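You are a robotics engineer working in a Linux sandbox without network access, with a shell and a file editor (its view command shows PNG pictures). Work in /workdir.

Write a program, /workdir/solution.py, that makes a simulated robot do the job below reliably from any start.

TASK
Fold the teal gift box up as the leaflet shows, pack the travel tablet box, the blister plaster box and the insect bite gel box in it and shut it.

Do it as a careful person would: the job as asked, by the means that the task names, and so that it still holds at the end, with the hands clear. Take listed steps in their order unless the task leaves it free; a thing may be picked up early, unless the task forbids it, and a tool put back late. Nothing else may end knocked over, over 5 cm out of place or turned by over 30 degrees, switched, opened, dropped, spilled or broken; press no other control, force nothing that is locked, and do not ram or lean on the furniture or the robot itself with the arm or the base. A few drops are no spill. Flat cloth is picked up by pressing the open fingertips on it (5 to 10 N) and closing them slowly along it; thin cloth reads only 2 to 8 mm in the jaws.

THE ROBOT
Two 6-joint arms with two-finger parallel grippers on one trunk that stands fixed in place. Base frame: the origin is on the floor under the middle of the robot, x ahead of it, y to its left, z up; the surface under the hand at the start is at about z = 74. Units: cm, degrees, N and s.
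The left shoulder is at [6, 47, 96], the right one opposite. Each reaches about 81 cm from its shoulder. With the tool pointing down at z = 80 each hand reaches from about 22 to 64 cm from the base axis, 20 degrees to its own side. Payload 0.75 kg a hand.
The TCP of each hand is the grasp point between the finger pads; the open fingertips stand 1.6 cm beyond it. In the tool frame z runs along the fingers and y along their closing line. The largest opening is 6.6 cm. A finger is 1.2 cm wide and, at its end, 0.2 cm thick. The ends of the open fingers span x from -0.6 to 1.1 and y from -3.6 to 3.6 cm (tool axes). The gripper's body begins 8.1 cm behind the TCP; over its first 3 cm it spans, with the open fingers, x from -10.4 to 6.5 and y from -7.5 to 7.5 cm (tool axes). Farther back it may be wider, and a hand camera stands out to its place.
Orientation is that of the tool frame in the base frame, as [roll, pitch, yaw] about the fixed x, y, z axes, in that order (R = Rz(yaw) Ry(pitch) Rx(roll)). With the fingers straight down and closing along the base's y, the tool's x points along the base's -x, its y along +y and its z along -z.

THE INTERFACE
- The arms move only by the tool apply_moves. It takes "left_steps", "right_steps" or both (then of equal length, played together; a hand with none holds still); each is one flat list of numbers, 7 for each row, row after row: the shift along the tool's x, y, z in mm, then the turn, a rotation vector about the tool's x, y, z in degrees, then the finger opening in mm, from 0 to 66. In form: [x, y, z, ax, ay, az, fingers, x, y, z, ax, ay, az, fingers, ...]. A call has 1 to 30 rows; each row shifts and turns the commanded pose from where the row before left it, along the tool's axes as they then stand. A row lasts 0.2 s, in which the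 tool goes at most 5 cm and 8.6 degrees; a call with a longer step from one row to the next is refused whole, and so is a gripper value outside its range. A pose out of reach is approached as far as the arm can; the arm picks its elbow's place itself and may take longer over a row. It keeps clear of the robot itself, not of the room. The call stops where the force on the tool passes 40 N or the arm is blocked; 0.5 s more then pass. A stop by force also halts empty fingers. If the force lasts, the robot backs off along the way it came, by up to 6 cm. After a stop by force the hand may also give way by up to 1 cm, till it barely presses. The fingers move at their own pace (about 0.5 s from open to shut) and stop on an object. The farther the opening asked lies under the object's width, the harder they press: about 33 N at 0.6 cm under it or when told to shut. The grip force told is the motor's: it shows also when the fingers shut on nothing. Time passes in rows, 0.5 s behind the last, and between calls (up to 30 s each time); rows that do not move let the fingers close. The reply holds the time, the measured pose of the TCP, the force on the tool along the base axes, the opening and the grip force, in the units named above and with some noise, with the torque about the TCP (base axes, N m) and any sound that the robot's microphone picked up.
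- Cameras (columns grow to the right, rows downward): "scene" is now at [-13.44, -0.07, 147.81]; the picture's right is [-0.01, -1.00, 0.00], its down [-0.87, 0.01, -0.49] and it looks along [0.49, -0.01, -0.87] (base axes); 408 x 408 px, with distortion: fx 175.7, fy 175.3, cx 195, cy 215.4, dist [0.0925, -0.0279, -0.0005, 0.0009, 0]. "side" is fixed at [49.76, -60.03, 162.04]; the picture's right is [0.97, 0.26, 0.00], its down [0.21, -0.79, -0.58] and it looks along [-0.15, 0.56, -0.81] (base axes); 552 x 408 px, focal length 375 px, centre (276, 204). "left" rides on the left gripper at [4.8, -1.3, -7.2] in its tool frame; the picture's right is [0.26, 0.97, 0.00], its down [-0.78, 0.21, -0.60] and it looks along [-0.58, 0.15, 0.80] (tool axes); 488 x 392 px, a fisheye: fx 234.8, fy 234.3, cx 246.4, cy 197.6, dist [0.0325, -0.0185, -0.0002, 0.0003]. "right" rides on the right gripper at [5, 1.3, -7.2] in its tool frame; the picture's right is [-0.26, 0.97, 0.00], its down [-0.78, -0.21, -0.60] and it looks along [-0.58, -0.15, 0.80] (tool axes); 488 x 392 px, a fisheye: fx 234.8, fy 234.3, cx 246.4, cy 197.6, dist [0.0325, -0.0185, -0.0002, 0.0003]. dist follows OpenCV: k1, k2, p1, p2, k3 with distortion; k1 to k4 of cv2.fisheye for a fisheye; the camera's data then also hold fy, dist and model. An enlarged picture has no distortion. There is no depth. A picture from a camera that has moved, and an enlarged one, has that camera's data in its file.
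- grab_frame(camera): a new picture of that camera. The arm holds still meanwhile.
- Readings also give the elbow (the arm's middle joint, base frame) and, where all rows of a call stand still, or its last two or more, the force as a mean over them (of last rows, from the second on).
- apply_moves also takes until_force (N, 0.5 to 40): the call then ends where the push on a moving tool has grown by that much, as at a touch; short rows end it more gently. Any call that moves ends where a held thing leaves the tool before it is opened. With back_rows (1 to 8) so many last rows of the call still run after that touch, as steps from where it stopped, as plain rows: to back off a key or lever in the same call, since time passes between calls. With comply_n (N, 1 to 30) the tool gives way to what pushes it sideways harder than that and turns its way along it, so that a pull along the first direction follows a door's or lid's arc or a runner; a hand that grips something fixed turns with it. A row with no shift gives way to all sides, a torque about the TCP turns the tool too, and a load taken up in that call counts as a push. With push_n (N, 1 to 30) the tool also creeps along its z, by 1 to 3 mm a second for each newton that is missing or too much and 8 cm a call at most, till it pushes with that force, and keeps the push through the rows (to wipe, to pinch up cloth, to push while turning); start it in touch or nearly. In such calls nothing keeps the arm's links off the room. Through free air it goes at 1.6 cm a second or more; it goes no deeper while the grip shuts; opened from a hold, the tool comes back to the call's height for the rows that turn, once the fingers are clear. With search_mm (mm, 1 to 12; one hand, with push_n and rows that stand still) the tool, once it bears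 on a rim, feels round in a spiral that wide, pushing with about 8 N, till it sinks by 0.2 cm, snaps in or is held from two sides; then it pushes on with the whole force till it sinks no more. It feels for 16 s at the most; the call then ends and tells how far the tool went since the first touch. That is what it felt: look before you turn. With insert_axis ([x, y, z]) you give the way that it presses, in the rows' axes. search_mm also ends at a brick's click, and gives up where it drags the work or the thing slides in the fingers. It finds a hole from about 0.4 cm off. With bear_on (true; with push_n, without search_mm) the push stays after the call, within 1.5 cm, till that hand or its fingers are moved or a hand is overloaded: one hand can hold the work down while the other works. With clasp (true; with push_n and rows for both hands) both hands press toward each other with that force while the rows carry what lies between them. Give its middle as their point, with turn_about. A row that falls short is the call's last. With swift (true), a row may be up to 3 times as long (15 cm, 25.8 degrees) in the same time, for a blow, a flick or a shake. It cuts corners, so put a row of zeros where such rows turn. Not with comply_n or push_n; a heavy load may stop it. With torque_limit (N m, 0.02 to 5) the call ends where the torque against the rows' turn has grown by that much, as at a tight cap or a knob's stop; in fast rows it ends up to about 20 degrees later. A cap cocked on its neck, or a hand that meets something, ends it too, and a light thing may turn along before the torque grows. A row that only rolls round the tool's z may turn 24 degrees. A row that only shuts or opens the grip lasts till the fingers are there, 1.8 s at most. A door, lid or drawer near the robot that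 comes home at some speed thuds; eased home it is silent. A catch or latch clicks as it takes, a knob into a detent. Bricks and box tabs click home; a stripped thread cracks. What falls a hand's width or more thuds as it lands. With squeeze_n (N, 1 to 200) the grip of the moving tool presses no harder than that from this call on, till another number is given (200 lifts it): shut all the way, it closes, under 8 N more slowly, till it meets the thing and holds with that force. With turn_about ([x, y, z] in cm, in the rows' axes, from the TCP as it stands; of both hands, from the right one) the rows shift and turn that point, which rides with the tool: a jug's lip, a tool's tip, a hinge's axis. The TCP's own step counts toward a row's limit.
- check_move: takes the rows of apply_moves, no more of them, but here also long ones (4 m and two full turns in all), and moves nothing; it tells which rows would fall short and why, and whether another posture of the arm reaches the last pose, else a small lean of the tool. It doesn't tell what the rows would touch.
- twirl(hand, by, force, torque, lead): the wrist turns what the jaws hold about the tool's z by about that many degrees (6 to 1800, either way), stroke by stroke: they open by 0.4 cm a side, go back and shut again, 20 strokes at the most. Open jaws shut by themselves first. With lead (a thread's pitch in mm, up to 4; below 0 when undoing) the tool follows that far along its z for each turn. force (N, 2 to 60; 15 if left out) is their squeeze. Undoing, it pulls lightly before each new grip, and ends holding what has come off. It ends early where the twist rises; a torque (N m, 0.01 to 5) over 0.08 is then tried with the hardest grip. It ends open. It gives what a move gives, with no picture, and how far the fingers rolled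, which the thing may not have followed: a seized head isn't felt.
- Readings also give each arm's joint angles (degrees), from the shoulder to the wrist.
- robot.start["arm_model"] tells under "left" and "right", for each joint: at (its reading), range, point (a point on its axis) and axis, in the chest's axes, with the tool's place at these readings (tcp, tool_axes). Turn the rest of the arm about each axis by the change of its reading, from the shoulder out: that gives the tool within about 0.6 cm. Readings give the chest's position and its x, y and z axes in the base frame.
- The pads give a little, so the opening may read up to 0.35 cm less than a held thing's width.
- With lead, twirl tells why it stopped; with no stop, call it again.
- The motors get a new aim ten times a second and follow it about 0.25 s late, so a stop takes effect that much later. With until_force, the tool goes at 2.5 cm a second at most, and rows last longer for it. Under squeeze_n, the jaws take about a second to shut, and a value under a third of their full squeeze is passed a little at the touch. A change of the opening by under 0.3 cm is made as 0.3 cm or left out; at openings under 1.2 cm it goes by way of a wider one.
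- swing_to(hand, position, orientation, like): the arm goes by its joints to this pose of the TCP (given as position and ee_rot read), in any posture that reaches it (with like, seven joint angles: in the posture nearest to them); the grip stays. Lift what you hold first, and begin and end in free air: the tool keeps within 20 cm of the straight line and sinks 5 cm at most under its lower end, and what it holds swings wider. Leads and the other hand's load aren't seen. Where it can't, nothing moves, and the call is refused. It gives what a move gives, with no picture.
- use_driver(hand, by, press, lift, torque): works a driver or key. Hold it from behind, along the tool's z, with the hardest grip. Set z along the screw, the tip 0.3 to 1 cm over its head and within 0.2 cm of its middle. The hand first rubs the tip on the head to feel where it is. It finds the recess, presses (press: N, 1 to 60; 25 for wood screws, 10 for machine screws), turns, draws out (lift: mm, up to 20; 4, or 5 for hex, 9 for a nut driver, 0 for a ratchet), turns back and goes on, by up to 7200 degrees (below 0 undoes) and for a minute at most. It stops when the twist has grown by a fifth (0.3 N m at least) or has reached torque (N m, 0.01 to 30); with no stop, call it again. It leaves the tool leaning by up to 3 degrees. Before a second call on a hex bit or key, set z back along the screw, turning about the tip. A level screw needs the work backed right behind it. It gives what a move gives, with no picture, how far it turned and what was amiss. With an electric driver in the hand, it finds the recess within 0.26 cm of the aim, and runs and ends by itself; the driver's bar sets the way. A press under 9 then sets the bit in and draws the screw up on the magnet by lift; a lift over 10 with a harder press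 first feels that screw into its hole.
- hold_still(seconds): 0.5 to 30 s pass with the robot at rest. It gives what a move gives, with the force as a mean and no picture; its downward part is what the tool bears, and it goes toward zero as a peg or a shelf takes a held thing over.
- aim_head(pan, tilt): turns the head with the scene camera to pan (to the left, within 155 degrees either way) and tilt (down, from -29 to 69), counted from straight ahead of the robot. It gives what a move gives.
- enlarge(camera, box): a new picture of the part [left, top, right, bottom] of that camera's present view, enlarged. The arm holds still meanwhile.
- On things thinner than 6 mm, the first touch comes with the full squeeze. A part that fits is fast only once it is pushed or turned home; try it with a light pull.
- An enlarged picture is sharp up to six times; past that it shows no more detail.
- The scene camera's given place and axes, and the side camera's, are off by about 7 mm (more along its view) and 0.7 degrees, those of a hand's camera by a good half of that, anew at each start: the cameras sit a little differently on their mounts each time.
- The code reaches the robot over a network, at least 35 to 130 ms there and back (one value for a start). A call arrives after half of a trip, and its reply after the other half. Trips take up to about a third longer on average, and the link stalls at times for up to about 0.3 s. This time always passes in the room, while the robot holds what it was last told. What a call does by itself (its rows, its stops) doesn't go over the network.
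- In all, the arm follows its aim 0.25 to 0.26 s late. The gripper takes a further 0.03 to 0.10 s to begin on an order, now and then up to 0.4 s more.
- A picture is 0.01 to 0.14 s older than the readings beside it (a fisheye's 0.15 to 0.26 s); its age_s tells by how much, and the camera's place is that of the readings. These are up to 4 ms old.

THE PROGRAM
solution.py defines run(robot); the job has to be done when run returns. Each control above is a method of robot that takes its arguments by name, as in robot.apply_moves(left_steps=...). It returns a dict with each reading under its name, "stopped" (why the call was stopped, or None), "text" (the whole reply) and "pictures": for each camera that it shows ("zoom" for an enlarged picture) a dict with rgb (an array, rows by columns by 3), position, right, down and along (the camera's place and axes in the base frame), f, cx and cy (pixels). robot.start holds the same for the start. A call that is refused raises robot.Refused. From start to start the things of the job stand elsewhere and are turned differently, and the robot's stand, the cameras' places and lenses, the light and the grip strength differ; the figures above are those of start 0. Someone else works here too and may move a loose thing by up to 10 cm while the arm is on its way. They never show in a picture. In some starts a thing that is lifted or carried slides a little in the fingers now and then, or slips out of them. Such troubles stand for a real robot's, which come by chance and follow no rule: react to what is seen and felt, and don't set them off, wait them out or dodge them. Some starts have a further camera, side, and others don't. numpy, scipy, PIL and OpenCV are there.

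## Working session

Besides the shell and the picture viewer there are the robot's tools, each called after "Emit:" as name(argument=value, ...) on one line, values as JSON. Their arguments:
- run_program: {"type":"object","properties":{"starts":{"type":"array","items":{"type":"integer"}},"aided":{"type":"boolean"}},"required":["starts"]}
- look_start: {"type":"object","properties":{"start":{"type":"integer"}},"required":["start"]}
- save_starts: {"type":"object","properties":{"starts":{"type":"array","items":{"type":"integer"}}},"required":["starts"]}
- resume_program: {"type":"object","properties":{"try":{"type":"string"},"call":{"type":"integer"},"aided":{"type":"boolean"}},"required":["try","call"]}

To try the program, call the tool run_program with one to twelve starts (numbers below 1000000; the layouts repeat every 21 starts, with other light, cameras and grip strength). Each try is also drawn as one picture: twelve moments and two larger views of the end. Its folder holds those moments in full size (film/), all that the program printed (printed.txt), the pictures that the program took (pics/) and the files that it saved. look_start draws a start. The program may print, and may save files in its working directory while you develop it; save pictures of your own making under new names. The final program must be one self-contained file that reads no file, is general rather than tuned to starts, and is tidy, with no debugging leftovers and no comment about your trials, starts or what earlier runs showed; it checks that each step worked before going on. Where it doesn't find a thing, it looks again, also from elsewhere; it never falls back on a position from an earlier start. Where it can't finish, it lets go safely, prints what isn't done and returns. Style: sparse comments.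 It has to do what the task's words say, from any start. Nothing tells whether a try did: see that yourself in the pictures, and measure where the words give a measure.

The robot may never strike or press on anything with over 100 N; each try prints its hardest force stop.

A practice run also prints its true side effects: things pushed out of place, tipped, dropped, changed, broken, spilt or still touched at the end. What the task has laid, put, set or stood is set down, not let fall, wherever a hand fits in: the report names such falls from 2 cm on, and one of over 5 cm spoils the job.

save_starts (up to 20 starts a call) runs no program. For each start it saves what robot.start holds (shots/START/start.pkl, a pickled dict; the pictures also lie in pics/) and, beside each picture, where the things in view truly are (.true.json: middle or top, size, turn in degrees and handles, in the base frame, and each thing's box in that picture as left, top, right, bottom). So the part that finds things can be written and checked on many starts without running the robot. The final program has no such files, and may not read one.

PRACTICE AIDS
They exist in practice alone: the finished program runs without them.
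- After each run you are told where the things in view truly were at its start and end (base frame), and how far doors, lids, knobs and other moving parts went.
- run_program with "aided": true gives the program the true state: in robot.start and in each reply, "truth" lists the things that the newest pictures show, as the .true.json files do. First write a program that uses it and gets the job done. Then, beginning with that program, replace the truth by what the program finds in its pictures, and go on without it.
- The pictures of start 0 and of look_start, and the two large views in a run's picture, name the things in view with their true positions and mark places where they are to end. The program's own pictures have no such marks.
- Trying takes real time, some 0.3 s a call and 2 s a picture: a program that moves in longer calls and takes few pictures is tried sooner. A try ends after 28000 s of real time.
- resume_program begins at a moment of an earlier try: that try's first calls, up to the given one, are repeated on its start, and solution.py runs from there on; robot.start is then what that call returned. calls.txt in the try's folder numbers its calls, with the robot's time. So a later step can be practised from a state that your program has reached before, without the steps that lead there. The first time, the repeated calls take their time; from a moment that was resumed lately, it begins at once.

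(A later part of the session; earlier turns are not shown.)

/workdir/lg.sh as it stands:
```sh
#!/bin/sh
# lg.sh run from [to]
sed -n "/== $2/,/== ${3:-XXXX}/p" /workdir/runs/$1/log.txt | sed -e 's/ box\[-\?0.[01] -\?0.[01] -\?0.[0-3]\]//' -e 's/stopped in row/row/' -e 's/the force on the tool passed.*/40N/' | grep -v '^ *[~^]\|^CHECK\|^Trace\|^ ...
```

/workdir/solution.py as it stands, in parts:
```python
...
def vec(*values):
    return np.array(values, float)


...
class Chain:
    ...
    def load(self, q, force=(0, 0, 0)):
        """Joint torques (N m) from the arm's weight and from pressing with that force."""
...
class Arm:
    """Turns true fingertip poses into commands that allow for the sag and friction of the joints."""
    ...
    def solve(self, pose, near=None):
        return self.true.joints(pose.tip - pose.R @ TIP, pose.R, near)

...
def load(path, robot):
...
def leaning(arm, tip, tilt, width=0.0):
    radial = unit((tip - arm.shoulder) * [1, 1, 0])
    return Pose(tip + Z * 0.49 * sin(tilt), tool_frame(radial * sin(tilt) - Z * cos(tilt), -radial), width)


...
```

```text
truly, at the start (base frame, cm): teal gift box middle [39.5, 0.3, 74.1], turned -151.0 degrees; travel tablet box middle [40.7, 24.6, 74.9], turned -54.0 degrees; teal gift box inside top [39.6, 0.2, 74.3], turned -151.0 degrees; blister plaster box middle [55.4, 32.5, 74.8], turned 143.0 degrees; insect bite gel box middle [51.2, -42.7, 75.0], turned -169.0 degrees; teal gift box right side middle [29.9, -5.1, 74.1], turned to 0.0 degrees (shut 90.0, open 0.0); teal gift box right back ear middle [34.8, -13.9, 74.1], turned to 0.0 degrees (shut 90.0, open 0.0); teal gift box inner wall middle [31.9, 13.8, 74.1], turned to 0.0 degrees (shut 90.0, open 0.0); teal gift box wall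 top middle [33.2, 11.5, 74.1], turned to -0.0 degrees (shut 90.0, open 0.0); teal gift box right front ear middle [24.9, 3.8, 74.1], turned to -0.0 degrees (shut 90.0, open 0.0); teal gift box front wall middle [34.6, 9.1, 74.1], turned to -0.0 degrees (shut 90.0, open 0.0); teal gift box back wall middle [44.5, -8.5, 74.1], turned to -0.0 degrees (shut 90.0, open 0.0); teal gift box right lid wing middle [40.6, -22.0, 74.1], turned to 0.0 degrees (shut 90.0, open 0.0); teal gift box left front ear middle [44.1, 14.7, 74.1], turned to -0.0 degrees (shut 90.0, open 0.0); teal gift box lid middle [49.2, -16.8, 74.1], turned to 0.0 degrees (shut 90.0, open 0.0); teal gift box left side middle [49.2, 5.7, 74.1], turned to 0.0 degrees (shut 90.0, open 0.0)
truly, at the end (base frame, cm): teal gift box middle [42.1, 1.9, 74.1], turned 177.0 degrees; travel tablet box middle [43.8, 29.6, 74.9], turned -1.0 degrees; teal gift box inside top [42.1, 1.7, 74.3], turned 177.0 degrees; blister plaster box middle [55.4, 32.5, 74.8], turned 143.0 degrees; insect bite gel box middle [51.2, -42.7, 75.0], turned -169.0 degrees; teal gift box back wall middle [41.5, -8.2, 74.2], turned to 0.0 degrees (shut 90.0, open 0.0); teal gift box left back ear middle [47.7, -5.6, 76.6], turned to 92.7 degrees (shut 90.0, open 0.0); teal gift box right back ear middle [35.5, -5.2, 76.8], turned to 86.9 degrees (shut 90.0, open 0.0); teal gift box left side middle [50.8, 1.4, 76.6], turned to 88.7 degrees (shut 90.0, open 0.0); teal gift box right side middle [33.2, 2.4, 76.6], turned to 84.4 degrees (shut 90.0, open 0.0); teal gift box left front ear middle [48.2, 9.1, 76.6], turned to 86.9 degrees (shut 90.0, open 0.0); teal gift box right front ear middle [36.5, 9.5, 76.8], turned to 90.5 degrees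 (shut 90.0, open 0.0); teal gift box front wall middle [42.5, 11.1, 76.0], turned to 49.0 degrees (shut 90.0, open 0.0); teal gift box lid middle [41.0, -17.7, 74.2], turned to -0.0 degrees (shut 90.0, open 0.0); teal gift box inner wall middle [42.6, 11.6, 80.6], turned to 21.9 degrees (shut 90.0, open 0.0); teal gift box wall top middle [42.6, 12.7, 78.1], turned to 45.8 degrees (shut 90.0, open 0.0)
truly, parts that move: teal gift box right side turns from 90 (shut) to 0 (open) degrees: 0 at the start, 0 to 145.1 on the way, 84.4 at the end; teal gift box right back ear turns from 90 (shut) to 0 (open) degrees: 0 at the start, -23.6 to 162.3 on the way, 86.9 at the end; teal gift box inner wall turns from 90 (shut) to 0 (open) degrees: 0 at the start, 0 to 48.4 on the way, 21.9 at the end; teal gift box wall top turns from 90 (shut) to 0 (open) degrees: -0 at the start, -0 to 80.1 on the way, 45.8 at the end; teal gift box right front ear turns from 90 (shut) to 0 (open) degrees: -0 at the start, -23.7 to 168 on the way, 90.5 at the end; teal gift box front wall turns from 90 (shut) to 0 (open) degrees: -0 at the start, -0.1 to 89.9 on the way, 49 at the end; teal gift box back wall turns from 90 (shut) to 0 (open) degrees: -0 at the start, -0 to -0 on the way, 0 at the end; teal gift box right lid wing turns from 90 (shut) to 0 (open) degrees: 0 at the start, 0 to 0 on the way, 0 at the end
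fold_front <run_path>.Failed: rolling the front wall into its slots
{'FW': 53, 'WT': 39, 'IW': 25, 'BW': 0, 'LID': 0, 'FL': 0, 's-': 89, 'e--': 88, 'e-+': 92, 'w-': 0, 's+': 85, 'e+-': 94, 'e++': 87, 'w+': 0} calls 366

start 20: the program ran to its end; ended at 1109 s after 548 calls; force stops 0; side effects: none; picture: runs/073_start20/film.png
truly, at the start (base frame, cm): teal gift box middle [47.6, -3.1, 74.1], turned 179.0 degrees; travel tablet box middle [42.4, 22.7, 74.9], turned 59.0 degrees; teal gift box inside top [47.6, -3.3, 74.3], turned 179.0 degrees; blister plaster box middle [53.1, 29.0, 74.8], turned -9.0 degrees; insect bite gel box middle [59.3, -40.8, 75.0], turned 72.0 degrees; teal gift box right back ear middle [36.4, -13.0, 74.1], turned to 0.0 degrees (shut 90.0, open 0.0); teal gift box right lid wing middle [37.3, -22.9, 74.1], turned to 0.0 degrees (shut 90.0, open 0.0); teal gift box back wall middle [47.5, -13.2, 74.1], turned to -0.0 degrees (shut 90.0, open 0.0); teal gift box lid middle [47.3, -22.7, 74.1], turned to 0.0 degrees (shut 90.0, open 0.0); teal gift box right side middle [36.6, -2.9, 74.1], turned to 0.0 degrees (shut 90.0, open 0.0); teal gift box right front ear middle [36.7, 7.3, 74.1], turned to -0.0 degrees (shut 90.0, open 0.0); teal gift box inner wall middle [47.9, 12.4, 74.1], turned to 0.0 degrees (shut 90.0, open 0.0); teal gift box lid flap middle [47.2, -31.8, 74.1], turned to 0.0 degrees (shut 90.0, open 0.0); teal gift box wall top middle [47.8, 9.7, 74.1], turned to -0.0 degrees (shut 90.0, open 0.0); teal gift box front wall middle [47.8, 7.0, 74.1], turned to -0.0 degrees (shut 90.0, open 0.0); teal gift box left lid wing middle [57.4, -23.2, 74.1], turned to 0.0 degrees (shut 90.0, open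 0.0)
truly, at the end (base frame, cm): teal gift box middle [43.7, 3.1, 74.1], turned 180.0 degrees; travel tablet box middle [38.8, 2.8, 75.2], turned 89.0 degrees; teal gift box inside top [43.7, 3.0, 74.3], turned 180.0 degrees; blister plaster box middle [48.2, 2.4, 75.1], turned -91.0 degrees; insect bite gel box middle [43.6, 2.6, 75.3], turned 89.0 degrees; face cream pot middle [52.7, 71.7, 110.9], turned -81.0 degrees; teal gift box wall top middle [43.7, 10.5, 78.9], turned to 91.8 degrees (shut 90.0, open 0.0); teal gift box right front ear middle [38.0, 10.5, 76.6], turned to 89.6 degrees (shut 90.0, open 0.0); teal gift box front wall middle [43.7, 10.8, 76.6], turned to 89.5 degrees (shut 90.0, open 0.0); teal gift box inner wall middle [43.7, 10.2, 76.6], turned to 88.7 degrees (shut 90.0, open 0.0); teal gift box lid flap middle [43.7, 9.7, 77.0], turned to 85.4 degrees (shut 90.0, open 0.0); teal gift box left front ear middle [49.5, 10.4, 76.6], turned to 89.6 degrees (shut 90.0, open 0.0); teal gift box right back ear middle [37.6, -4.2, 76.6], turned to 89.4 degrees (shut 90.0, open 0.0); teal gift box back wall middle [43.6, -4.6, 76.6], turned to 87.4 degrees (shut 90.0, open 0.0); teal gift box right side middle [35.0, 3.2, 76.6], turned to 89.4 degrees (shut 90.0, open 0.0); teal gift box right lid wing middle [35.6, 2.8, 77.1], turned to 94.3 degrees (shut 90.0, open 0.0)
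truly, parts that move: teal gift box right back ear turns from 90 (shut) to 0 (open) degrees: 0 at the start, -22 to 161.8 on the way, 89.4 at the end; teal gift box right lid wing turns from 90 (shut) to 0 (open) degrees: 0 at the start, 0 to 172 on the way, 94.3 at the end; teal gift box back wall turns from 90 (shut) to 0 (open) degrees: -0 at the start, -0 to 90.6 on the way, 87.4 at the end; teal gift box lid turns from 90 (shut) to 0 (open) degrees: 0 at the start, -8 to 92.8 on the way, 92.8 at the end; teal gift box right side turns from 90 (shut) to 0 (open) degrees: 0 at the start, 0 to 144.3 on the way, 89.4 at the end; teal gift box right front ear turns from 90 (shut) to 0 (open) degrees: -0 at the start, -22.1 to 171.9 on the way, 89.6 at the end; teal gift box inner wall turns from 90 (shut) to 0 (open) degrees: 0 at the start, 0 to 109.7 on the way, 88.7 at the end; teal gift box lid flap turns from 90 (shut) to 0 (open) degrees: 0 at the start, -24.1 to 104.5 on the way, 85.4 at the end
{'FW': 90, 'WT': 88, 'IW': 92, 'BW': 89, 'LID': 95, 'FL': 66, 's-': 90, 'e--': 90, 'e-+': 90, 'w-': 97, 's+': 90, 'e+-': 90, 'e++': 90, 'w+': 97} calls 548

start 28: the program ran to its end; ended at 1232 s after 606 calls; force stops 0; side effects: none; picture: runs/073_start28/film.png
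truly, at the start (base frame, cm): teal gift box middle [47.1, -2.2, 74.1], turned 172.0 degrees; travel tablet box middle [46.9, 28.6, 74.9], turned 33.0 degrees; teal gift box inside top [47.1, -2.4, 74.3], turned 172.0 degrees; blister plaster box middle [63.6, 27.2, 74.8], turned 64.0 degrees; insect bite gel box middle [69.9, -42.5, 75.0], turned 100.0 degrees; teal gift box right back ear middle [34.8, -10.5, 74.1], turned to 0.0 degrees (shut 90.0, open 0.0); teal gift box right lid wing middle [34.4, -20.5, 74.1], turned to 0.0 degrees (shut 90.0, open 0.0); teal gift box right side middle [36.2, -0.6, 74.1], turned to -0.0 degrees (shut 90.0, open 0.0); teal gift box back wall middle [45.7, -12.2, 74.1], turned to -0.0 degrees (shut 90.0, open 0.0); teal gift box right front ear middle [37.7, 9.5, 74.1], turned to -0.0 degrees (shut 90.0, open 0.0); teal gift box lid middle [44.4, -21.6, 74.1], turned to -0.0 degrees (shut 90.0, open 0.0); teal gift box wall top middle [49.0, 10.5, 74.1], turned to -0.0 degrees (shut 90.0, open 0.0); teal gift box inner wall middle [49.3, 13.2, 74.1], turned to 0.0 degrees (shut 90.0, open 0.0); teal gift box front wall middle [48.6, 7.8, 74.1], turned to -0.0 degrees (shut 90.0, open 0.0); teal gift box lid flap middle [43.1, -30.6, 74.1], turned to 0.0 degrees (shut 90.0, open 0.0); teal gift box left back ear middle [56.7, -13.7, 74.1], turned to 0.0 degrees (shut 90.0, open 0.0)
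truly, at the end (base frame, cm): teal gift box middle [43.8, 3.8, 74.1], turned 179.0 degrees; travel tablet box middle [39.0, 3.0, 75.2], turned -91.0 degrees; teal gift box inside top [43.8, 3.6, 74.3], turned 179.0 degrees; blister plaster box middle [48.4, 3.2, 75.1], turned -91.0 degrees; insect bite gel box middle [43.7, 3.4, 75.3], turned -92.0 degrees; face cream pot middle [52.7, 71.7, 110.9], turned -81.0 degrees; teal gift box wall top middle [44.0, 11.1, 78.9], turned to 91.2 degrees (shut 90.0, open 0.0); teal gift box right front ear middle [38.2, 11.2, 76.6], turned to 89.6 degrees (shut 90.0, open 0.0); teal gift box front wall middle [44.0, 11.4, 76.6], turned to 89.4 degrees (shut 90.0, open 0.0); teal gift box inner wall middle [44.0, 10.7, 76.6], turned to 88.5 degrees (shut 90.0, open 0.0); teal gift box lid flap middle [44.0, 10.3, 77.0], turned to 86.4 degrees (shut 90.0, open 0.0); teal gift box left front ear middle [49.7, 11.0, 76.6], turned to 89.6 degrees (shut 90.0, open 0.0); teal gift box right side middle [35.1, 3.9, 76.6], turned to 89.3 degrees (shut 90.0, open 0.0); teal gift box right back ear middle [37.7, -3.5, 76.6], turned to 89.4 degrees (shut 90.0, open 0.0); teal gift box back wall middle [43.7, -4.0, 76.6], turned to 87.4 degrees (shut 90.0, open 0.0); teal gift box right lid wing middle [35.7, 3.5, 77.1], turned to 93.8 degrees (shut 90.0, open 0.0)
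truly, parts that move: teal gift box right back ear turns from 90 (shut) to 0 (open) degrees: 0 at the start, -22.2 to 161.1 on the way, 89.4 at the end; teal gift box right lid wing turns from 90 (shut) to 0 (open) degrees: 0 at the start, 0 to 172 on the way, 93.8 at the end; teal gift box right side turns from 90 (shut) to 0 (open) degrees: -0 at the start, -0 to 144.3 on the way, 89.3 at the end; teal gift box back wall turns from 90 (shut) to 0 (open) degrees: -0 at the start, -0 to 90.6 on the way, 87.4 at the end; teal gift box right front ear turns from 90 (shut) to 0 (open) degrees: -0 at the start, -22.2 to 172 on the way, 89.6 at the end; teal gift box lid turns from 90 (shut) to 0 (open) degrees: -0 at the start, -6.5 to 92.7 on the way, 92.7 at the end; teal gift box wall top turns from 90 (shut) to 0 (open) degrees: -0 at the start, -0.1 to 97.2 on the way, 91.2 at the end; teal gift box inner wall turns from 90 (shut) to 0 (open) degrees: 0 at the start, -0.1 to 107.9 on the way, 88.5 at the end
{'FW': 90, 'WT': 88, 'IW': 92, 'BW': 88, 'LID': 94, 'FL': 65, 's-': 90, 'e--': 90, 'e-+': 90, 'w-': 97, 's+': 90, 'e+-': 90, 'e++': 90, 'w+': 97} calls 606

start 22: the program ran to its end; ended at 1147 s after 552 calls; force stops 2, the hardest at 40 N; side effects: none; picture: runs/073_start22/film.png
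truly, at the start (base frame, cm): teal gift box middle [42.4, 13.4, 74.1], turned 159.0 degrees; travel tablet box middle [35.6, 54.2, 74.9], turned 132.0 degrees; teal gift box inside top [42.4, 13.2, 74.3], turned 159.0 degrees; blister plaster box middle [57.5, 41.5, 74.8], turned 110.0 degrees; insect bite gel box middle [49.1, -31.0, 75.0], turned -4.0 degrees; teal gift box right lid wing middle [25.8, -1.5, 74.1], turned to 0.0 degrees (shut 90.0, open 0.0); teal gift box lid middle [35.3, -4.9, 74.1], turned to -0.0 degrees (shut 90.0, open 0.0); teal gift box right back ear middle [28.5, 8.1, 74.1], turned to 0.0 degrees (shut 90.0, open 0.0); teal gift box back wall middle [38.7, 4.0, 74.1], turned to -0.0 degrees (shut 90.0, open 0.0); teal gift box lid flap middle [32.0, -13.4, 74.1], turned to 0.0 degrees (shut 90.0, open 0.0); teal gift box right front ear middle [35.8, 26.9, 74.1], turned to -0.0 degrees (shut 90.0, open 0.0); teal gift box inner wall middle [48.1, 27.8, 74.1], turned to 0.0 degrees (shut 90.0, open 0.0); teal gift box left lid wing middle [44.5, -8.8, 74.1], turned to 0.0 degrees (shut 90.0, open 0.0); teal gift box right side middle [32.1, 17.4, 74.1], turned to 0.0 degrees (shut 90.0, open 0.0); teal gift box wall top middle [47.1, 25.3, 74.1], turned to -0.0 degrees (shut 90.0, open 0.0); teal gift box left back ear middle [49.1, 0.0, 74.1], turned to 0.0 degrees (shut 90.0, open 0.0)
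truly, at the end (base frame, cm): teal gift box middle [42.0, 4.2, 74.1], turned 175.0 degrees; travel tablet box middle [36.8, 3.8, 75.2], turned 84.0 degrees; teal gift box inside top [42.0, 4.0, 74.3], turned 175.0 degrees; blister plaster box middle [46.5, 3.7, 75.1], turned 86.0 degrees; insect bite gel box middle [41.6, 4.2, 75.3], turned 85.0 degrees; camomile tea box middle [42.5, -74.5, 84.0], turned -90.0 degrees; camomile tea box middle [49.8, -74.5, 84.0], turned -90.0 degrees; teal gift box wall top middle [42.6, 11.5, 79.0], turned to 89.9 degrees (shut 90.0, open 0.0); teal gift box right front ear middle [36.8, 12.0, 76.6], turned to 89.6 degrees (shut 90.0, open 0.0); teal gift box front wall middle [42.6, 11.9, 76.6], turned to 89.5 degrees (shut 90.0, open 0.0); teal gift box inner wall middle [42.6, 11.2, 76.6], turned to 90.6 degrees (shut 90.0, open 0.0); teal gift box lid flap middle [42.5, 10.8, 77.0], turned to 85.5 degrees (shut 90.0, open 0.0); teal gift box left front ear middle [48.3, 11.1, 76.6], turned to 89.6 degrees (shut 90.0, open 0.0); teal gift box right side middle [33.3, 4.9, 76.6], turned to 89.2 degrees (shut 90.0, open 0.0); teal gift box back wall middle [41.4, -3.5, 76.6], turned to 87.4 degrees (shut 90.0, open 0.0); teal gift box right lid wing middle [33.9, 4.4, 77.1], turned to 93.9 degrees (shut 90.0, open 0.0)
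truly, parts that move: teal gift box right lid wing turns from 90 (shut) to 0 (open) degrees: 0 at the start, -0.1 to 172 on the way, 93.9 at the end; teal gift box lid turns from 90 (shut) to 0 (open) degrees: -0 at the start, -2 to 92.7 on the way, 92.7 at the end; teal gift box right back ear turns from 90 (shut) to 0 (open) degrees: 0 at the start, -21 to 160.1 on the way, 89.4 at the end; teal gift box back wall turns from 90 (shut) to 0 (open) degrees: -0 at the start, -0 to 90.6 on the way, 87.4 at the end; teal gift box lid flap turns from 90 (shut) to 0 (open) degrees: 0 at the start, -26.7 to 103.3 on the way, 85.5 at the end; teal gift box right front ear turns from 90 (shut) to 0 (open) degrees: -0 at the start, -21 to 168.2 on the way, 89.6 at the end; teal gift box inner wall turns from 90 (shut) to 0 (open) degrees: 0 at the start, 0 to 110 on the way, 90.6 at the end; teal gift box left lid wing turns from 90 (shut) to 0 (open) degrees: 0 at the start, 0 to 172 on the way, 94.2 at the end
{'FW': 90, 'WT': 88, 'IW': 92, 'BW': 88, 'LID': 95, 'FL': 62, 's-': 90, 'e--': 90, 'e-+': 90, 'w-': 97, 's+': 90, 'e+-': 90, 'e++': 90, 'w+': 97} calls 552
```

```bash
cd /workdir && cp -r dev dev_bak_073 && ./lg.sh 073_start16 setup; ./lg.sh 073_start19 fold_ears | head -120; grep -h STOP runs/073_*/log.txt | cut -c1-120 | sort | uniq -c; grep -c STOP runs/073_*/log.txt
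```

```text
== setup
look1  ERR[-1.6 0.7 -0.0] mv[-0.4 0.0 1.0] 
look2  ERR[-1.6 0.7 -0.1] 
look3  ERR[-1.6 0.7 -0.1] 
err0 [-0.53  0.12  0.  ] -0.0054691423839585696
cal [ 2.18 -0.78  0.  ] -0.05 [6, 6] [11, 11] [ 0.82  0.02 -0.96] [-0.36 -0.91 -0.26] edge 35.5 (np.float64(-74.0), np.float64(54.0))
== make_room
STOP the blister plaster box is out of reach 
STOP the blister plaster box is out of reach 
STOP the blister plaster box is out of reach 
STOP the blister plaster box is out of reach 
STOP the blister plaster box is out of reach 
  File "solution.py", line 1091, in run_from
  File "solution.py", line 1844, in make_room
  File "solution.py", line 1751, in until
<run_path>.Failed: moving the blister plaster box aside

== fold_ears
held     RS=84 rbe=-8 rfe=-8 F=[ 0 -1 23] e=[ 0.22 -0.14 -0.18]
ear      LS=81 lbe=172 F=[-15  -9   4] e=[0.05 0.05 0.03]
look14 s-=82 e--=-31 
held     lbe=93 F=[ 0 -1 23] e=[ 0.23 -0.15 -0.18]
ear      RS=67 rbe=162 F=[10  8 -8] e=[-0.09 -0.07  0.05]
look15 s+=66 
look18  mv[-0.4 0.6 -1.1] 
held     RS=68 rbe=87 F=[ -6 -10  19] e=[ 0.01  0.43 -0.18]
ear      LS=71 lfe=162 F=[-18  13   3] e=[0.13 0.   0.26]
look19 s-=72 
held     lfe=87 F=[-2 -5 18] e=[-0.    0.35 -0.18]
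ear      rfe=168 F=[ 12 -10  -8] e=[-0.35  0.11  0.43]
look20 e+-=94/90 
== fold_front
held     rfe=90 F=[-3 -2 19] e=[ 0.    0.33 -0.18]
close     (-1.45,0.18)(4.61,-0.02) w=5.93 g=8 F=[-3  6 12]
prised   IW=7 WT=5 (-0.48,0.20)(4.50,0.95) w=4.9 g=10 F=[-10  19  12]
prised   IW=12 WT=8 (-0.47,0.21)(4.32,1.65) w=4.87 g=14 F=[-11  21  13]
prised   IW=30 WT=11 (-0.20,0.33)(3.48,3.14) w=4.49 g=8 F=[-18  29  14]
prised   IW=37 (-0.15,0.35)(3.13,3.56) w=4.44 g=7 F=[-18  30  13]
nudge    IW=13 LS=92 WT=0 (-4.48,2.80)(0.23,3.49) w=4.62 g=2 F=[ 21 -14  -8]
nudge    LS=89 RS=92 (-4.58,3.08)(0.11,3.75) w=4.6 g=2 F=[-15   8   4]
feel 0.32 RS=84
raised   FW=90 IW=38 WT=56 lfe=90 rfe=94 (-2.32,5.26)(0.44,3.18) w=3.32 g=2 F=[-6  5 10]
tuck     FW=86 RS=89 WT=74 rfe=97 (-2.49,4.53)(0.38,3.05) w=3.09 g=5 F=[-11   9  10]
STOP the inner wall sticks on the ears 
look21 WT=42/38 IW=9/18 
held     FW=49 IW=18 RS=84 WT=38 lfe=87 rfe=90 F=[ 1 -2 20] e=[ 0.    0.38 -0.14]
tuck     FW=83 IW=36 RS=92 WT=78 lfe=89 rfe=102 (-2.31,4.47)(0.54,3.00) w=3.07 g=6 F=[-10  11  13]
STOP the inner wall sticks on the ears 
look22 IW=16/18 
held     FW=49 IW=18 RS=84 WT=42 lfe=87 rfe=90 F=[ 1 -1 20] e=[ 0.    0.38 -0.14]
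tuck     FW=80 IW=37 LS=89 RS=92 WT=78 lfe=89 rfe=101 (-2.17,4.53)(0.74,3.05) w=3.12 g=7 F=[-12  10  13]
STOP the inner wall sticks on the ears 
look23 IW=19 
held     FW=49 IW=18 RS=84 WT=44 lfe=87 rfe=90 F=[ 0 -1 20] e=[-0.03  0.39 -0.15]
tuck     FW=79 IW=36 LS=89 RS=92 WT=78 lfe=89 rfe=101 (-2.15,4.53)(0.77,3.03) w=3.14 g=5 F=[-11  12  16]
STOP the inner wall sticks on the ears 
look24 WT=40/44 IW=20 
held     FW=49 IW=18 LS=89 RS=84 WT=44 lfe=87 rfe=90 F=[ 0  0 20] e=[-0.03  0.39 -0.15]
tuck     FW=81 IW=34 RS=92 WT=79 lfe=89 rfe=104 (-2.21,4.59)(0.69,3.10) w=3.12 g=6 F=[-15  14  14]
STOP the inner wall sticks on the ears 
look25 WT=40/45 IW=20 
held     FW=49 IW=18 RS=84 WT=45 lfe=87 rfe=90 F=[ 0 -1 21] e=[-0.03  0.39 -0.15]
tuck     FW=79 IW=34 LS=89 RS=92 WT=80 lfe=89 rfe=101 (-2.14,4.57)(0.76,3.07) w=3.12 g=5 F=[-13  13  13]
STOP the inner wall sticks on the ears 
look26 WT=40/46 IW=20 
held     FW=49 IW=18 LS=89 RS=84 WT=46 lfe=87 rfe=90 F=[ 0 -1 20] e=[-0.04  0.39 -0.15]
tuck     FW=81 IW=32 RS=92 WT=80 lfe=89 rfe=104 (-2.23,4.59)(0.67,3.10) w=3.12 g=7 F=[-13  14  14]
STOP the inner wall sticks on the ears 
look27 FW=53/49 WT=41/46 IW=20 
held     FW=49 IW=18 RS=84 WT=46 lfe=87 rfe=90 F=[ 0 -1 20] e=[-0.03  0.39 -0.15]
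tuck     FW=82 IW=33 RS=92 WT=79 lfe=89 rfe=104 (-2.26,4.58)(0.63,3.10) w=3.11 g=5 F=[-12  13  14]
STOP the inner wall sticks on the ears 
look28 FW=53/49 WT=39/46 IW=22/18 
held     FW=49 IW=18 RS=84 WT=46 lfe=87 rfe=90 F=[ 0 -1 21] e=[-0.04  0.4  -0.15]
tuck     FW=77 IW=48 LS=89 RS=92 WT=70 lfe=89 rfe=100 (-2.12,4.50)(0.90,2.93) w=3.26 g=11 F=[-15  16  16]
STOP the inner wall sticks on the ears 
look29 FW=54/49 WT=39/46 IW=25/22 
held     FW=49 IW=22 LS=89 RS=84 WT=46 lfe=87 rfe=90 F=[ 2 -1 20] e=[-0.04  0.42 -0.2 ]
tuck     FW=80 IW=38 RS=92 WT=75 lfe=89 rfe=104 (-2.15,4.60)(0.75,3.12) w=3.11 g=7 F=[-15  15  15]
STOP the inner wall sticks on the ears 
look30 FW=53/49 WT=39/46 IW=25/22 
  File "solution.py", line 1091, in run_from
  File "solution.py", line 1908, in fold_front
  File "solution.py", line 1751, in until
<run_path>.Failed: rolling the front wall into its slots

      1 STOP stopped in row 14 (left hand): the force on the tool passed its limit at 40 N (the readings are from after the stop
      1 STOP stopped in row 5 (left hand): the force on the tool passed its limit at 40 N (the readings are from after the stop)
      5 STOP the blister plaster box is out of reach 
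      2 STOP the inner wall does not come upright 
     10 STOP the inner wall sticks on the ears 
      3 STOP the insect bite gel box has moved 
      2 STOP the travel tablet box is not in the jaws 
runs/073_start10/log.txt:0
runs/073_start13/log.txt:1
runs/073_start14/log.txt:0
runs/073_start15/log.txt:0
runs/073_start16/log.txt:5
runs/073_start18/log.txt:0
runs/073_start19/log.txt:11
runs/073_start20/log.txt:0
runs/073_start22/log.txt:2
runs/073_start28/log.txt:3
runs/073_start6/log.txt:2
runs/073_start8/log.txt:0
```

View /workdir/runs/073_start16/film.png

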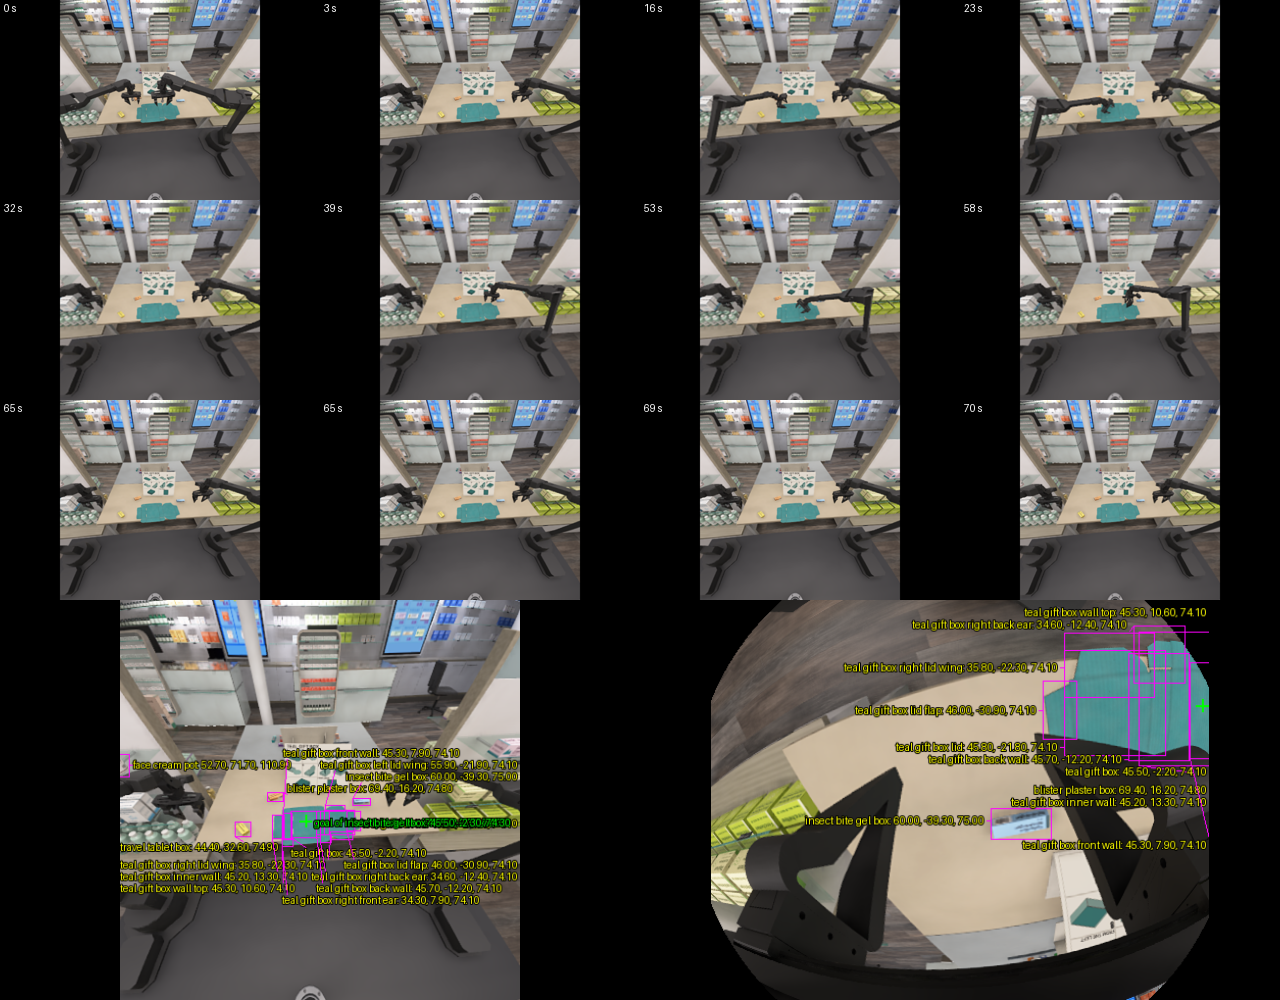

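```bash
cd /workdir && cat dev/fake.py dev/t10.py && cat > /tmp/r1.py <<'E'
import sys; sys.path.insert(0,'/workdir'); sys.path.insert(0,'/workdir/dev')
from solution import *
import pickle, builtins
P=builtins.print
st=pickle.load(open('/workdir/shots/16/start.pkl','rb'))
arm=Arm('left',st)
P(st['arm_model']['left']['range'], arm.shoulder)
for tilt in range(20,75,5):
    o=[]
    for d in (62,65,68,70,71,72,74,76):
        tip=vec(arm.shoulder[0]+d,47,75.7)
        q=arm.solve(leaning(arm,tip,tilt))
        o.append('   --      ' if q is None else '%3.0f %3.0f %3.0f'%(q[1],q[2],q[4]*(1 if abs(q[3])<90 else -1)))
    P(tilt,' | '.join(o))
import glob, json
for s in range(21):
    T={}
    for f in glob.glob(f'/workdir/shots/{s}/pics/*.true.json'):
        j=json.load(open(f))
        for t in (j if isinstance(j,list) else j['things']): T[t['name']]=t
    P(s,[ (round(min(np.hypot(T[n]['centre'][0]-6,T[n]['centre'][1]-y) for y in (47,-47)),1)) for n in ('travel tablet box','blister plaster box','insect bite gel box') if n in T])
E
python3 /tmp/r1.py
```

```text
import sys,pickle
sys.path.insert(0,'/workdir')
from solution import *
class R: 
    start=pickle.load(open('/workdir/shots/0/start.pkl','rb')); Refused=Exception
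def wrench(ch,q,t):
    p, _, axes, P = ch.links(q); J = np.hstack([np.cross(axes, p - P) / 100, axes]); return np.linalg.solve(J.T @ J + 1e-4 * np.eye(6), J.T @ t)
print=real_print
from fake import *
class RR:
    Refused=Exception
    def __init__(s,st): s.start=st
def ld(p):
    last=pickle.load(open('/workdir/runs/'+p+'.pkl','rb'))[0][3]['rig'][3]['last']
    return load(p,RR(last))
if __name__=='__main__':
  for r in ['071_start4','071_start0']+[f'072_start{s}' for s in (7,1,2,3,5,12,17)]:
    for ck in ('fold_sides','fold_ears','fold_back'):
        j=ld(r+'/'+ck); a=j.holder
        t=(a.command-a.q)/SAG+a.nominal.load(a.q)
        print(r,ck[5:],a.name[0],'c',j.box.c[:2].round(1),'F',a.force.round(),'e',(j.box.A.T@(a.pose().tip-a.aim.tip)).round(1),'q',a.q.round()[1:3],'eff',t.round(1))
[[-175.0, 175.0], [-104.0, 70.0], [0.0, 0.0], [2.0, 178.0], [-175.0, 175.0], [-105.0, 126.0], [-175.0, 175.0]] [ 6. 47. 96.]
20  54  60  46 |  62  44  54 |    --       |    --       |    --       |    --       |    --       |    --      
25  51  68  36 |  58  54  43 |  68  34  53 |    --       |    --       |    --       |    --       |    --      
30  49  74  27 |  55  62  33 |  62  47  41 |  70  31  49 |    --       |    --       |    --       |    --      
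35  47  80  18 |  53  69  24 |  59  56  31 |  65  44  36 |  68  37  40 |  74  26  46 |    --       |    --      
40  46  84   9 |  51  74  15 |  57  62  21 |  61  53  26 |  64  47  29 |  67  40  32 |    --       |    --      
45  46  88   1 |  50  79   6 |  55  68  12 |  59  59  16 |  62  55  19 |  64  49  22 |  71  35  29 |    --      
50  46  92  -8 |  50  83  -3 |  55  72   3 |  58  65   7 |  60  60   9 |  63  56  12 |  68  44  18 |  77  26  27
55  47  95 -16 |  50  86 -11 |  55  76  -6 |  58  69  -2 |  60  65   0 |  62  60   3 |  67  50   8 |  73  37  15
60  48  97 -25 |  51  88 -19 |  55  79 -14 |  58  72 -10 |  60  68  -8 |  62  64  -6 |  66  55  -1 |  71  43   5
65  49  98 -33 |  52  90 -27 |  56  81 -22 |  59  74 -18 |  61  70 -16 |  62  67 -14 |  66  58  -9 |  71  47  -3
70  51  99 -40 |  54  91 -35 |  58  82 -30 |  60  75 -26 |  62  72 -24 |  64  68 -22 |  67  60 -17 |  72  50 -12
0 [np.float64(55.7), np.float64(47.0), np.float64(34.2)]
1 [np.float64(30.5), np.float64(51.8), np.float64(46.0)]
2 [np.float64(46.1), np.float64(51.9), np.float64(57.4)]
3 [np.float64(43.1), np.float64(61.1), np.float64(56.9)]
4 [np.float64(42.0), np.float64(67.5), np.float64(43.6)]
5 [np.float64(41.6), np.float64(55.4), np.float64(43.0)]
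6 [np.float64(62.4), np.float64(46.6), np.float64(37.8)]
7 [np.float64(44.9), np.float64(61.0), np.float64(64.1)]
8 [np.float64(46.5), np.float64(39.6), np.float64(38.8)]
9 [np.float64(42.7), np.float64(59.1), np.float64(60.6)]
10 [np.float64(47.4), np.float64(53.3), np.float64(36.1)]
11 [np.float64(39.6), np.float64(54.6), np.float64(45.1)]
12 [np.float64(54.1), np.float64(37.6), np.float64(51.0)]
13 [np.float64(35.5), np.float64(48.5), np.float64(41.9)]
14 [np.float64(43.6), np.float64(63.8), np.float64(30.3)]
15 [np.float64(45.6), np.float64(45.6), np.float64(38.5)]
16 [np.float64(41.0), np.float64(70.5), np.float64(54.5)]
17 [np.float64(39.8), np.float64(49.5), np.float64(52.2)]
18 [np.float64(40.9), np.float64(43.1), np.float64(46.9)]
19 [np.float64(41.3), np.float64(51.5), np.float64(45.4)]
20 [np.float64(43.8), np.float64(50.4), np.float64(53.7)]
```

```bash
cd /workdir && for d in runs/073_start* runs/072_start* ; do echo "$(basename $d) $(./lg.sh $(basename $d) fold_front fold_back | grep -m1 '^held' | cut -c9-20)"; ./lg.sh $(basename $d) fold_front fold_back | grep '^feel\|^raised\|^tuck ' | head -3 | cut -c1-100; done
```

```text
073_start10  lfe=92 F=[-
feel 0.40 LS=84
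raised   FW=91 IW=37 WT=58 lfe=96 rfe=90 box[-0.3 0.2 -0.7] (-2.16,5.22)(0.55,3.16) w=3.27 g=3 F=[-9
tuck     FW=87 IW=35 LS=90 RS=89 WT=89 lfe=90 rfe=89 box[-0.3 0.2 -0.7] (-2.28,4.02)(0.51,2.57) w=3.
073_start13  rfe=93 F=[-
feel 0.24 IW=11 RS=85
raised   FW=89 IW=37 WT=56 lfe=90 rfe=93 (-2.27,5.30)(0.45,3.18) w=3.31 g=2 F=[-7  6 10]
tuck     FW=86 IW=35 RS=91 WT=89 (-2.37,3.98)(0.46,2.52) w=3.05 g=2 F=[-7  6  9]
073_start14  rfe=91 F=[ 
feel 0.26 RS=86
raised   FW=90 IW=35 WT=64 rfe=93 (-2.27,5.12)(0.47,3.03) w=3.31 g=2 F=[-7  7  9]
tuck     FW=86 IW=33 RS=90 WT=89 rfe=90 (-2.30,4.15)(0.44,2.73) w=2.95 g=1 F=[-9  8  7]
073_start15  rfe=91 F=[ 
feel 0.15 RS=86
raised   FW=90 IW=40 WT=59 rfe=93 (-2.33,5.08)(0.36,3.02) w=3.25 g=1 F=[-8  9 10]
tuck     FW=89 IW=33 LS=89 RS=89 WT=93 lfe=90 rfe=90 (-2.39,3.79)(0.42,2.35) w=3.02 g=1 F=[-8  7  9]
073_start16 
073_start18  rfe=92 F=[-
feel 0.06 RS=83
raised   FW=91 IW=36 LS=89 RS=86 WT=66 lfe=94 rfe=96 (-2.28,5.04)(0.42,2.98) w=3.25 g=2 F=[-8 10 13]
tuck     FW=87 IW=38 RS=91 WT=91 lfe=89 rfe=90 (-2.46,3.80)(0.41,2.33) w=3.08 g=2 F=[-10   6   9]
073_start19  rfe=90 F=[-
feel 0.32 RS=84
raised   FW=90 IW=38 WT=56 lfe=90 rfe=94 (-2.32,5.26)(0.44,3.18) w=3.32 g=2 F=[-6  5 10]
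tuck     FW=86 RS=89 WT=74 rfe=97 (-2.49,4.53)(0.38,3.05) w=3.09 g=5 F=[-11   9  10]
073_start20  RS=67 rfe=9
feel -0.06 RS=84
raised   FW=91 IW=36 LS=89 RS=86 WT=68 lfe=92 rfe=96 (-2.52,4.84)(0.19,2.78) w=3.26 g=1 F=[-7  8 10]
tuck     IW=34 RS=89 WT=90 lfe=91 rfe=93 (-2.73,3.75)(0.07,2.31) w=3.01 g=2 F=[-10   8   8]
073_start22  rfe=91 F=[-
feel 0.44 IW=21 RS=84
raised   FW=91 IW=52 WT=55 lfe=90 rfe=95 (-2.38,4.92)(0.31,2.82) w=3.28 g=2 F=[-10  10  12]
tuck     FW=86 IW=55 RS=88 WT=79 lfe=89 rfe=89 (-2.23,3.77)(0.56,2.34) w=2.99 g=2 F=[-10   8   7]
073_start28  RS=67 rfe=9
feel 0.22 RS=84
raised   FW=91 IW=34 WT=61 lfe=90 rfe=96 (-2.27,5.22)(0.47,3.10) w=3.33 g=2 F=[-7  8 11]
tuck     FW=84 RS=92 WT=85 lfe=89 rfe=95 (-2.40,4.27)(0.43,2.79) w=3.06 g=1 F=[-9  8  8]
073_start6  rfe=92 F=[-
feel -0.07 RS=85
raised   FW=91 IW=34 LS=91 RS=86 WT=67 lfe=94 rfe=96 (-2.45,5.01)(0.31,2.93) w=3.31 g=2 F=[-8  9 12]
tuck     IW=32 RS=90 WT=93 lfe=90 rfe=93 (-2.61,3.82)(0.12,2.43) w=2.92 g=2 F=[-10   9   7]
073_start8  rfe=91 F=[ 
feel 0.11 RS=85
raised   FW=90 IW=39 WT=56 lfe=90 rfe=95 (-2.35,5.18)(0.36,3.12) w=3.26 g=2 F=[-7  6 10]
tuck     FW=86 IW=38 RS=90 WT=87 rfe=89 (-2.19,3.99)(0.63,2.54) w=3.03 g=2 F=[-8  8  9]
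072_start1 
feel 0.28 IW=14 RS=87
raised   FW=91 IW=35 WT=68 lfe=90 rfe=92 (-2.53,4.90)(0.16,2.84) w=3.25 g=1 F=[-11   9  10]
tuck     FW=89 IW=33 RS=89 WT=90 rfe=92 (-2.51,3.95)(0.19,2.55) w=2.9 g=1 F=[-9  8  8]
072_start12 
feel 0.07 IW=12 RS=86
raised   FW=91 IW=41 WT=58 lfe=92 rfe=94 (-2.29,5.06)(0.39,3.02) w=3.23 g=2 F=[-9  8 10]
tuck     FW=88 IW=40 LS=88 RS=89 WT=83 lfe=91 rfe=92 (-2.43,4.02)(0.29,2.62) w=2.92 g=1 F=[-11   8  
072_start17 
feel 0.35 LS=84 box[-0.3 0.2 0.0]
raised   FW=90 IW=36 WT=60 lfe=95 rfe=90 box[-0.4 0.3 0.3] (-2.14,5.16)(0.55,3.09) w=3.26 g=2 F=[-7 
tuck     FW=88 IW=30 LS=90 RS=90 WT=97 lfe=90 box[-0.4 0.3 0.3] (-1.96,3.90)(0.96,2.43) w=3.13 g=1 F
072_start2 
feel 0.22 RS=84
raised   FW=91 IW=36 LS=87 WT=62 lfe=92 rfe=96 (-2.32,5.19)(0.39,3.09) w=3.29 g=2 F=[-9 10 11]
tuck     FW=85 LS=89 RS=92 WT=84 lfe=89 rfe=95 (-2.43,4.27)(0.37,2.83) w=3.0 g=5 F=[-9  9 11]
072_start3 
feel 0.14 RS=85
raised   FW=91 IW=37 WT=58 lfe=94 rfe=96 (-2.18,5.18)(0.49,3.14) w=3.22 g=2 F=[-6  7 10]
tuck     FW=87 IW=33 LS=89 RS=89 WT=93 lfe=90 rfe=90 (-2.31,3.87)(0.49,2.43) w=3.01 g=2 F=[-4  4  9]
072_start5 
feel -0.06 FW=-0 IW=13 RS=85
raised   FW=91 IW=36 WT=58 lfe=94 rfe=95 (-2.17,5.16)(0.57,3.08) w=3.3 g=2 F=[-8  8 10]
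tuck     LS=88 RS=89 WT=78 lfe=94 (-2.40,4.24)(0.42,2.79) w=3.03 g=2 F=[-10   8   9]
072_start6 
feel 0.29 RS=85
raised   FW=91 IW=36 WT=63 lfe=90 rfe=96 (-2.38,5.14)(0.34,3.06) w=3.28 g=2 F=[-7  7 11]
tuck     FW=88 IW=31 LS=90 RS=90 WT=97 rfe=90 (-2.31,3.84)(0.60,2.35) w=3.13 g=2 F=[-8  6  8]
072_start7 
feel 0.07 RS=90
raised   FW=90 IW=34 LS=89 WT=77 lfe=90 rfe=93 (-2.47,4.64)(0.21,2.61) w=3.22 g=1 F=[-8  7  9]
tuck     FW=86 IW=38 LS=90 RS=92 WT=88 rfe=92 (-2.57,3.88)(0.24,2.44) w=3.02 g=3 F=[-10   7  10]
072_start8 
feel 0.19 RS=83
raised   FW=91 IW=38 LS=88 WT=56 lfe=90 rfe=96 (-2.30,5.22)(0.36,3.16) w=3.23 g=2 F=[-8  8 11]
tuck     IW=35 LS=89 RS=89 WT=85 lfe=92 rfe=94 (-2.45,4.06)(0.36,2.60) w=3.03 g=2 F=[-6  6  9]
072_start9 
feel 0.25 RS=86
raised   FW=91 IW=37 RS=87 WT=70 lfe=90 rfe=95 (-2.39,4.87)(0.27,2.87) w=3.19 g=2 F=[-11   8  11]
tuck     FW=87 IW=38 LS=90 RS=90 WT=91 rfe=90 (-2.49,3.75)(0.22,2.38) w=2.89 g=2 F=[-9  9 10]
```

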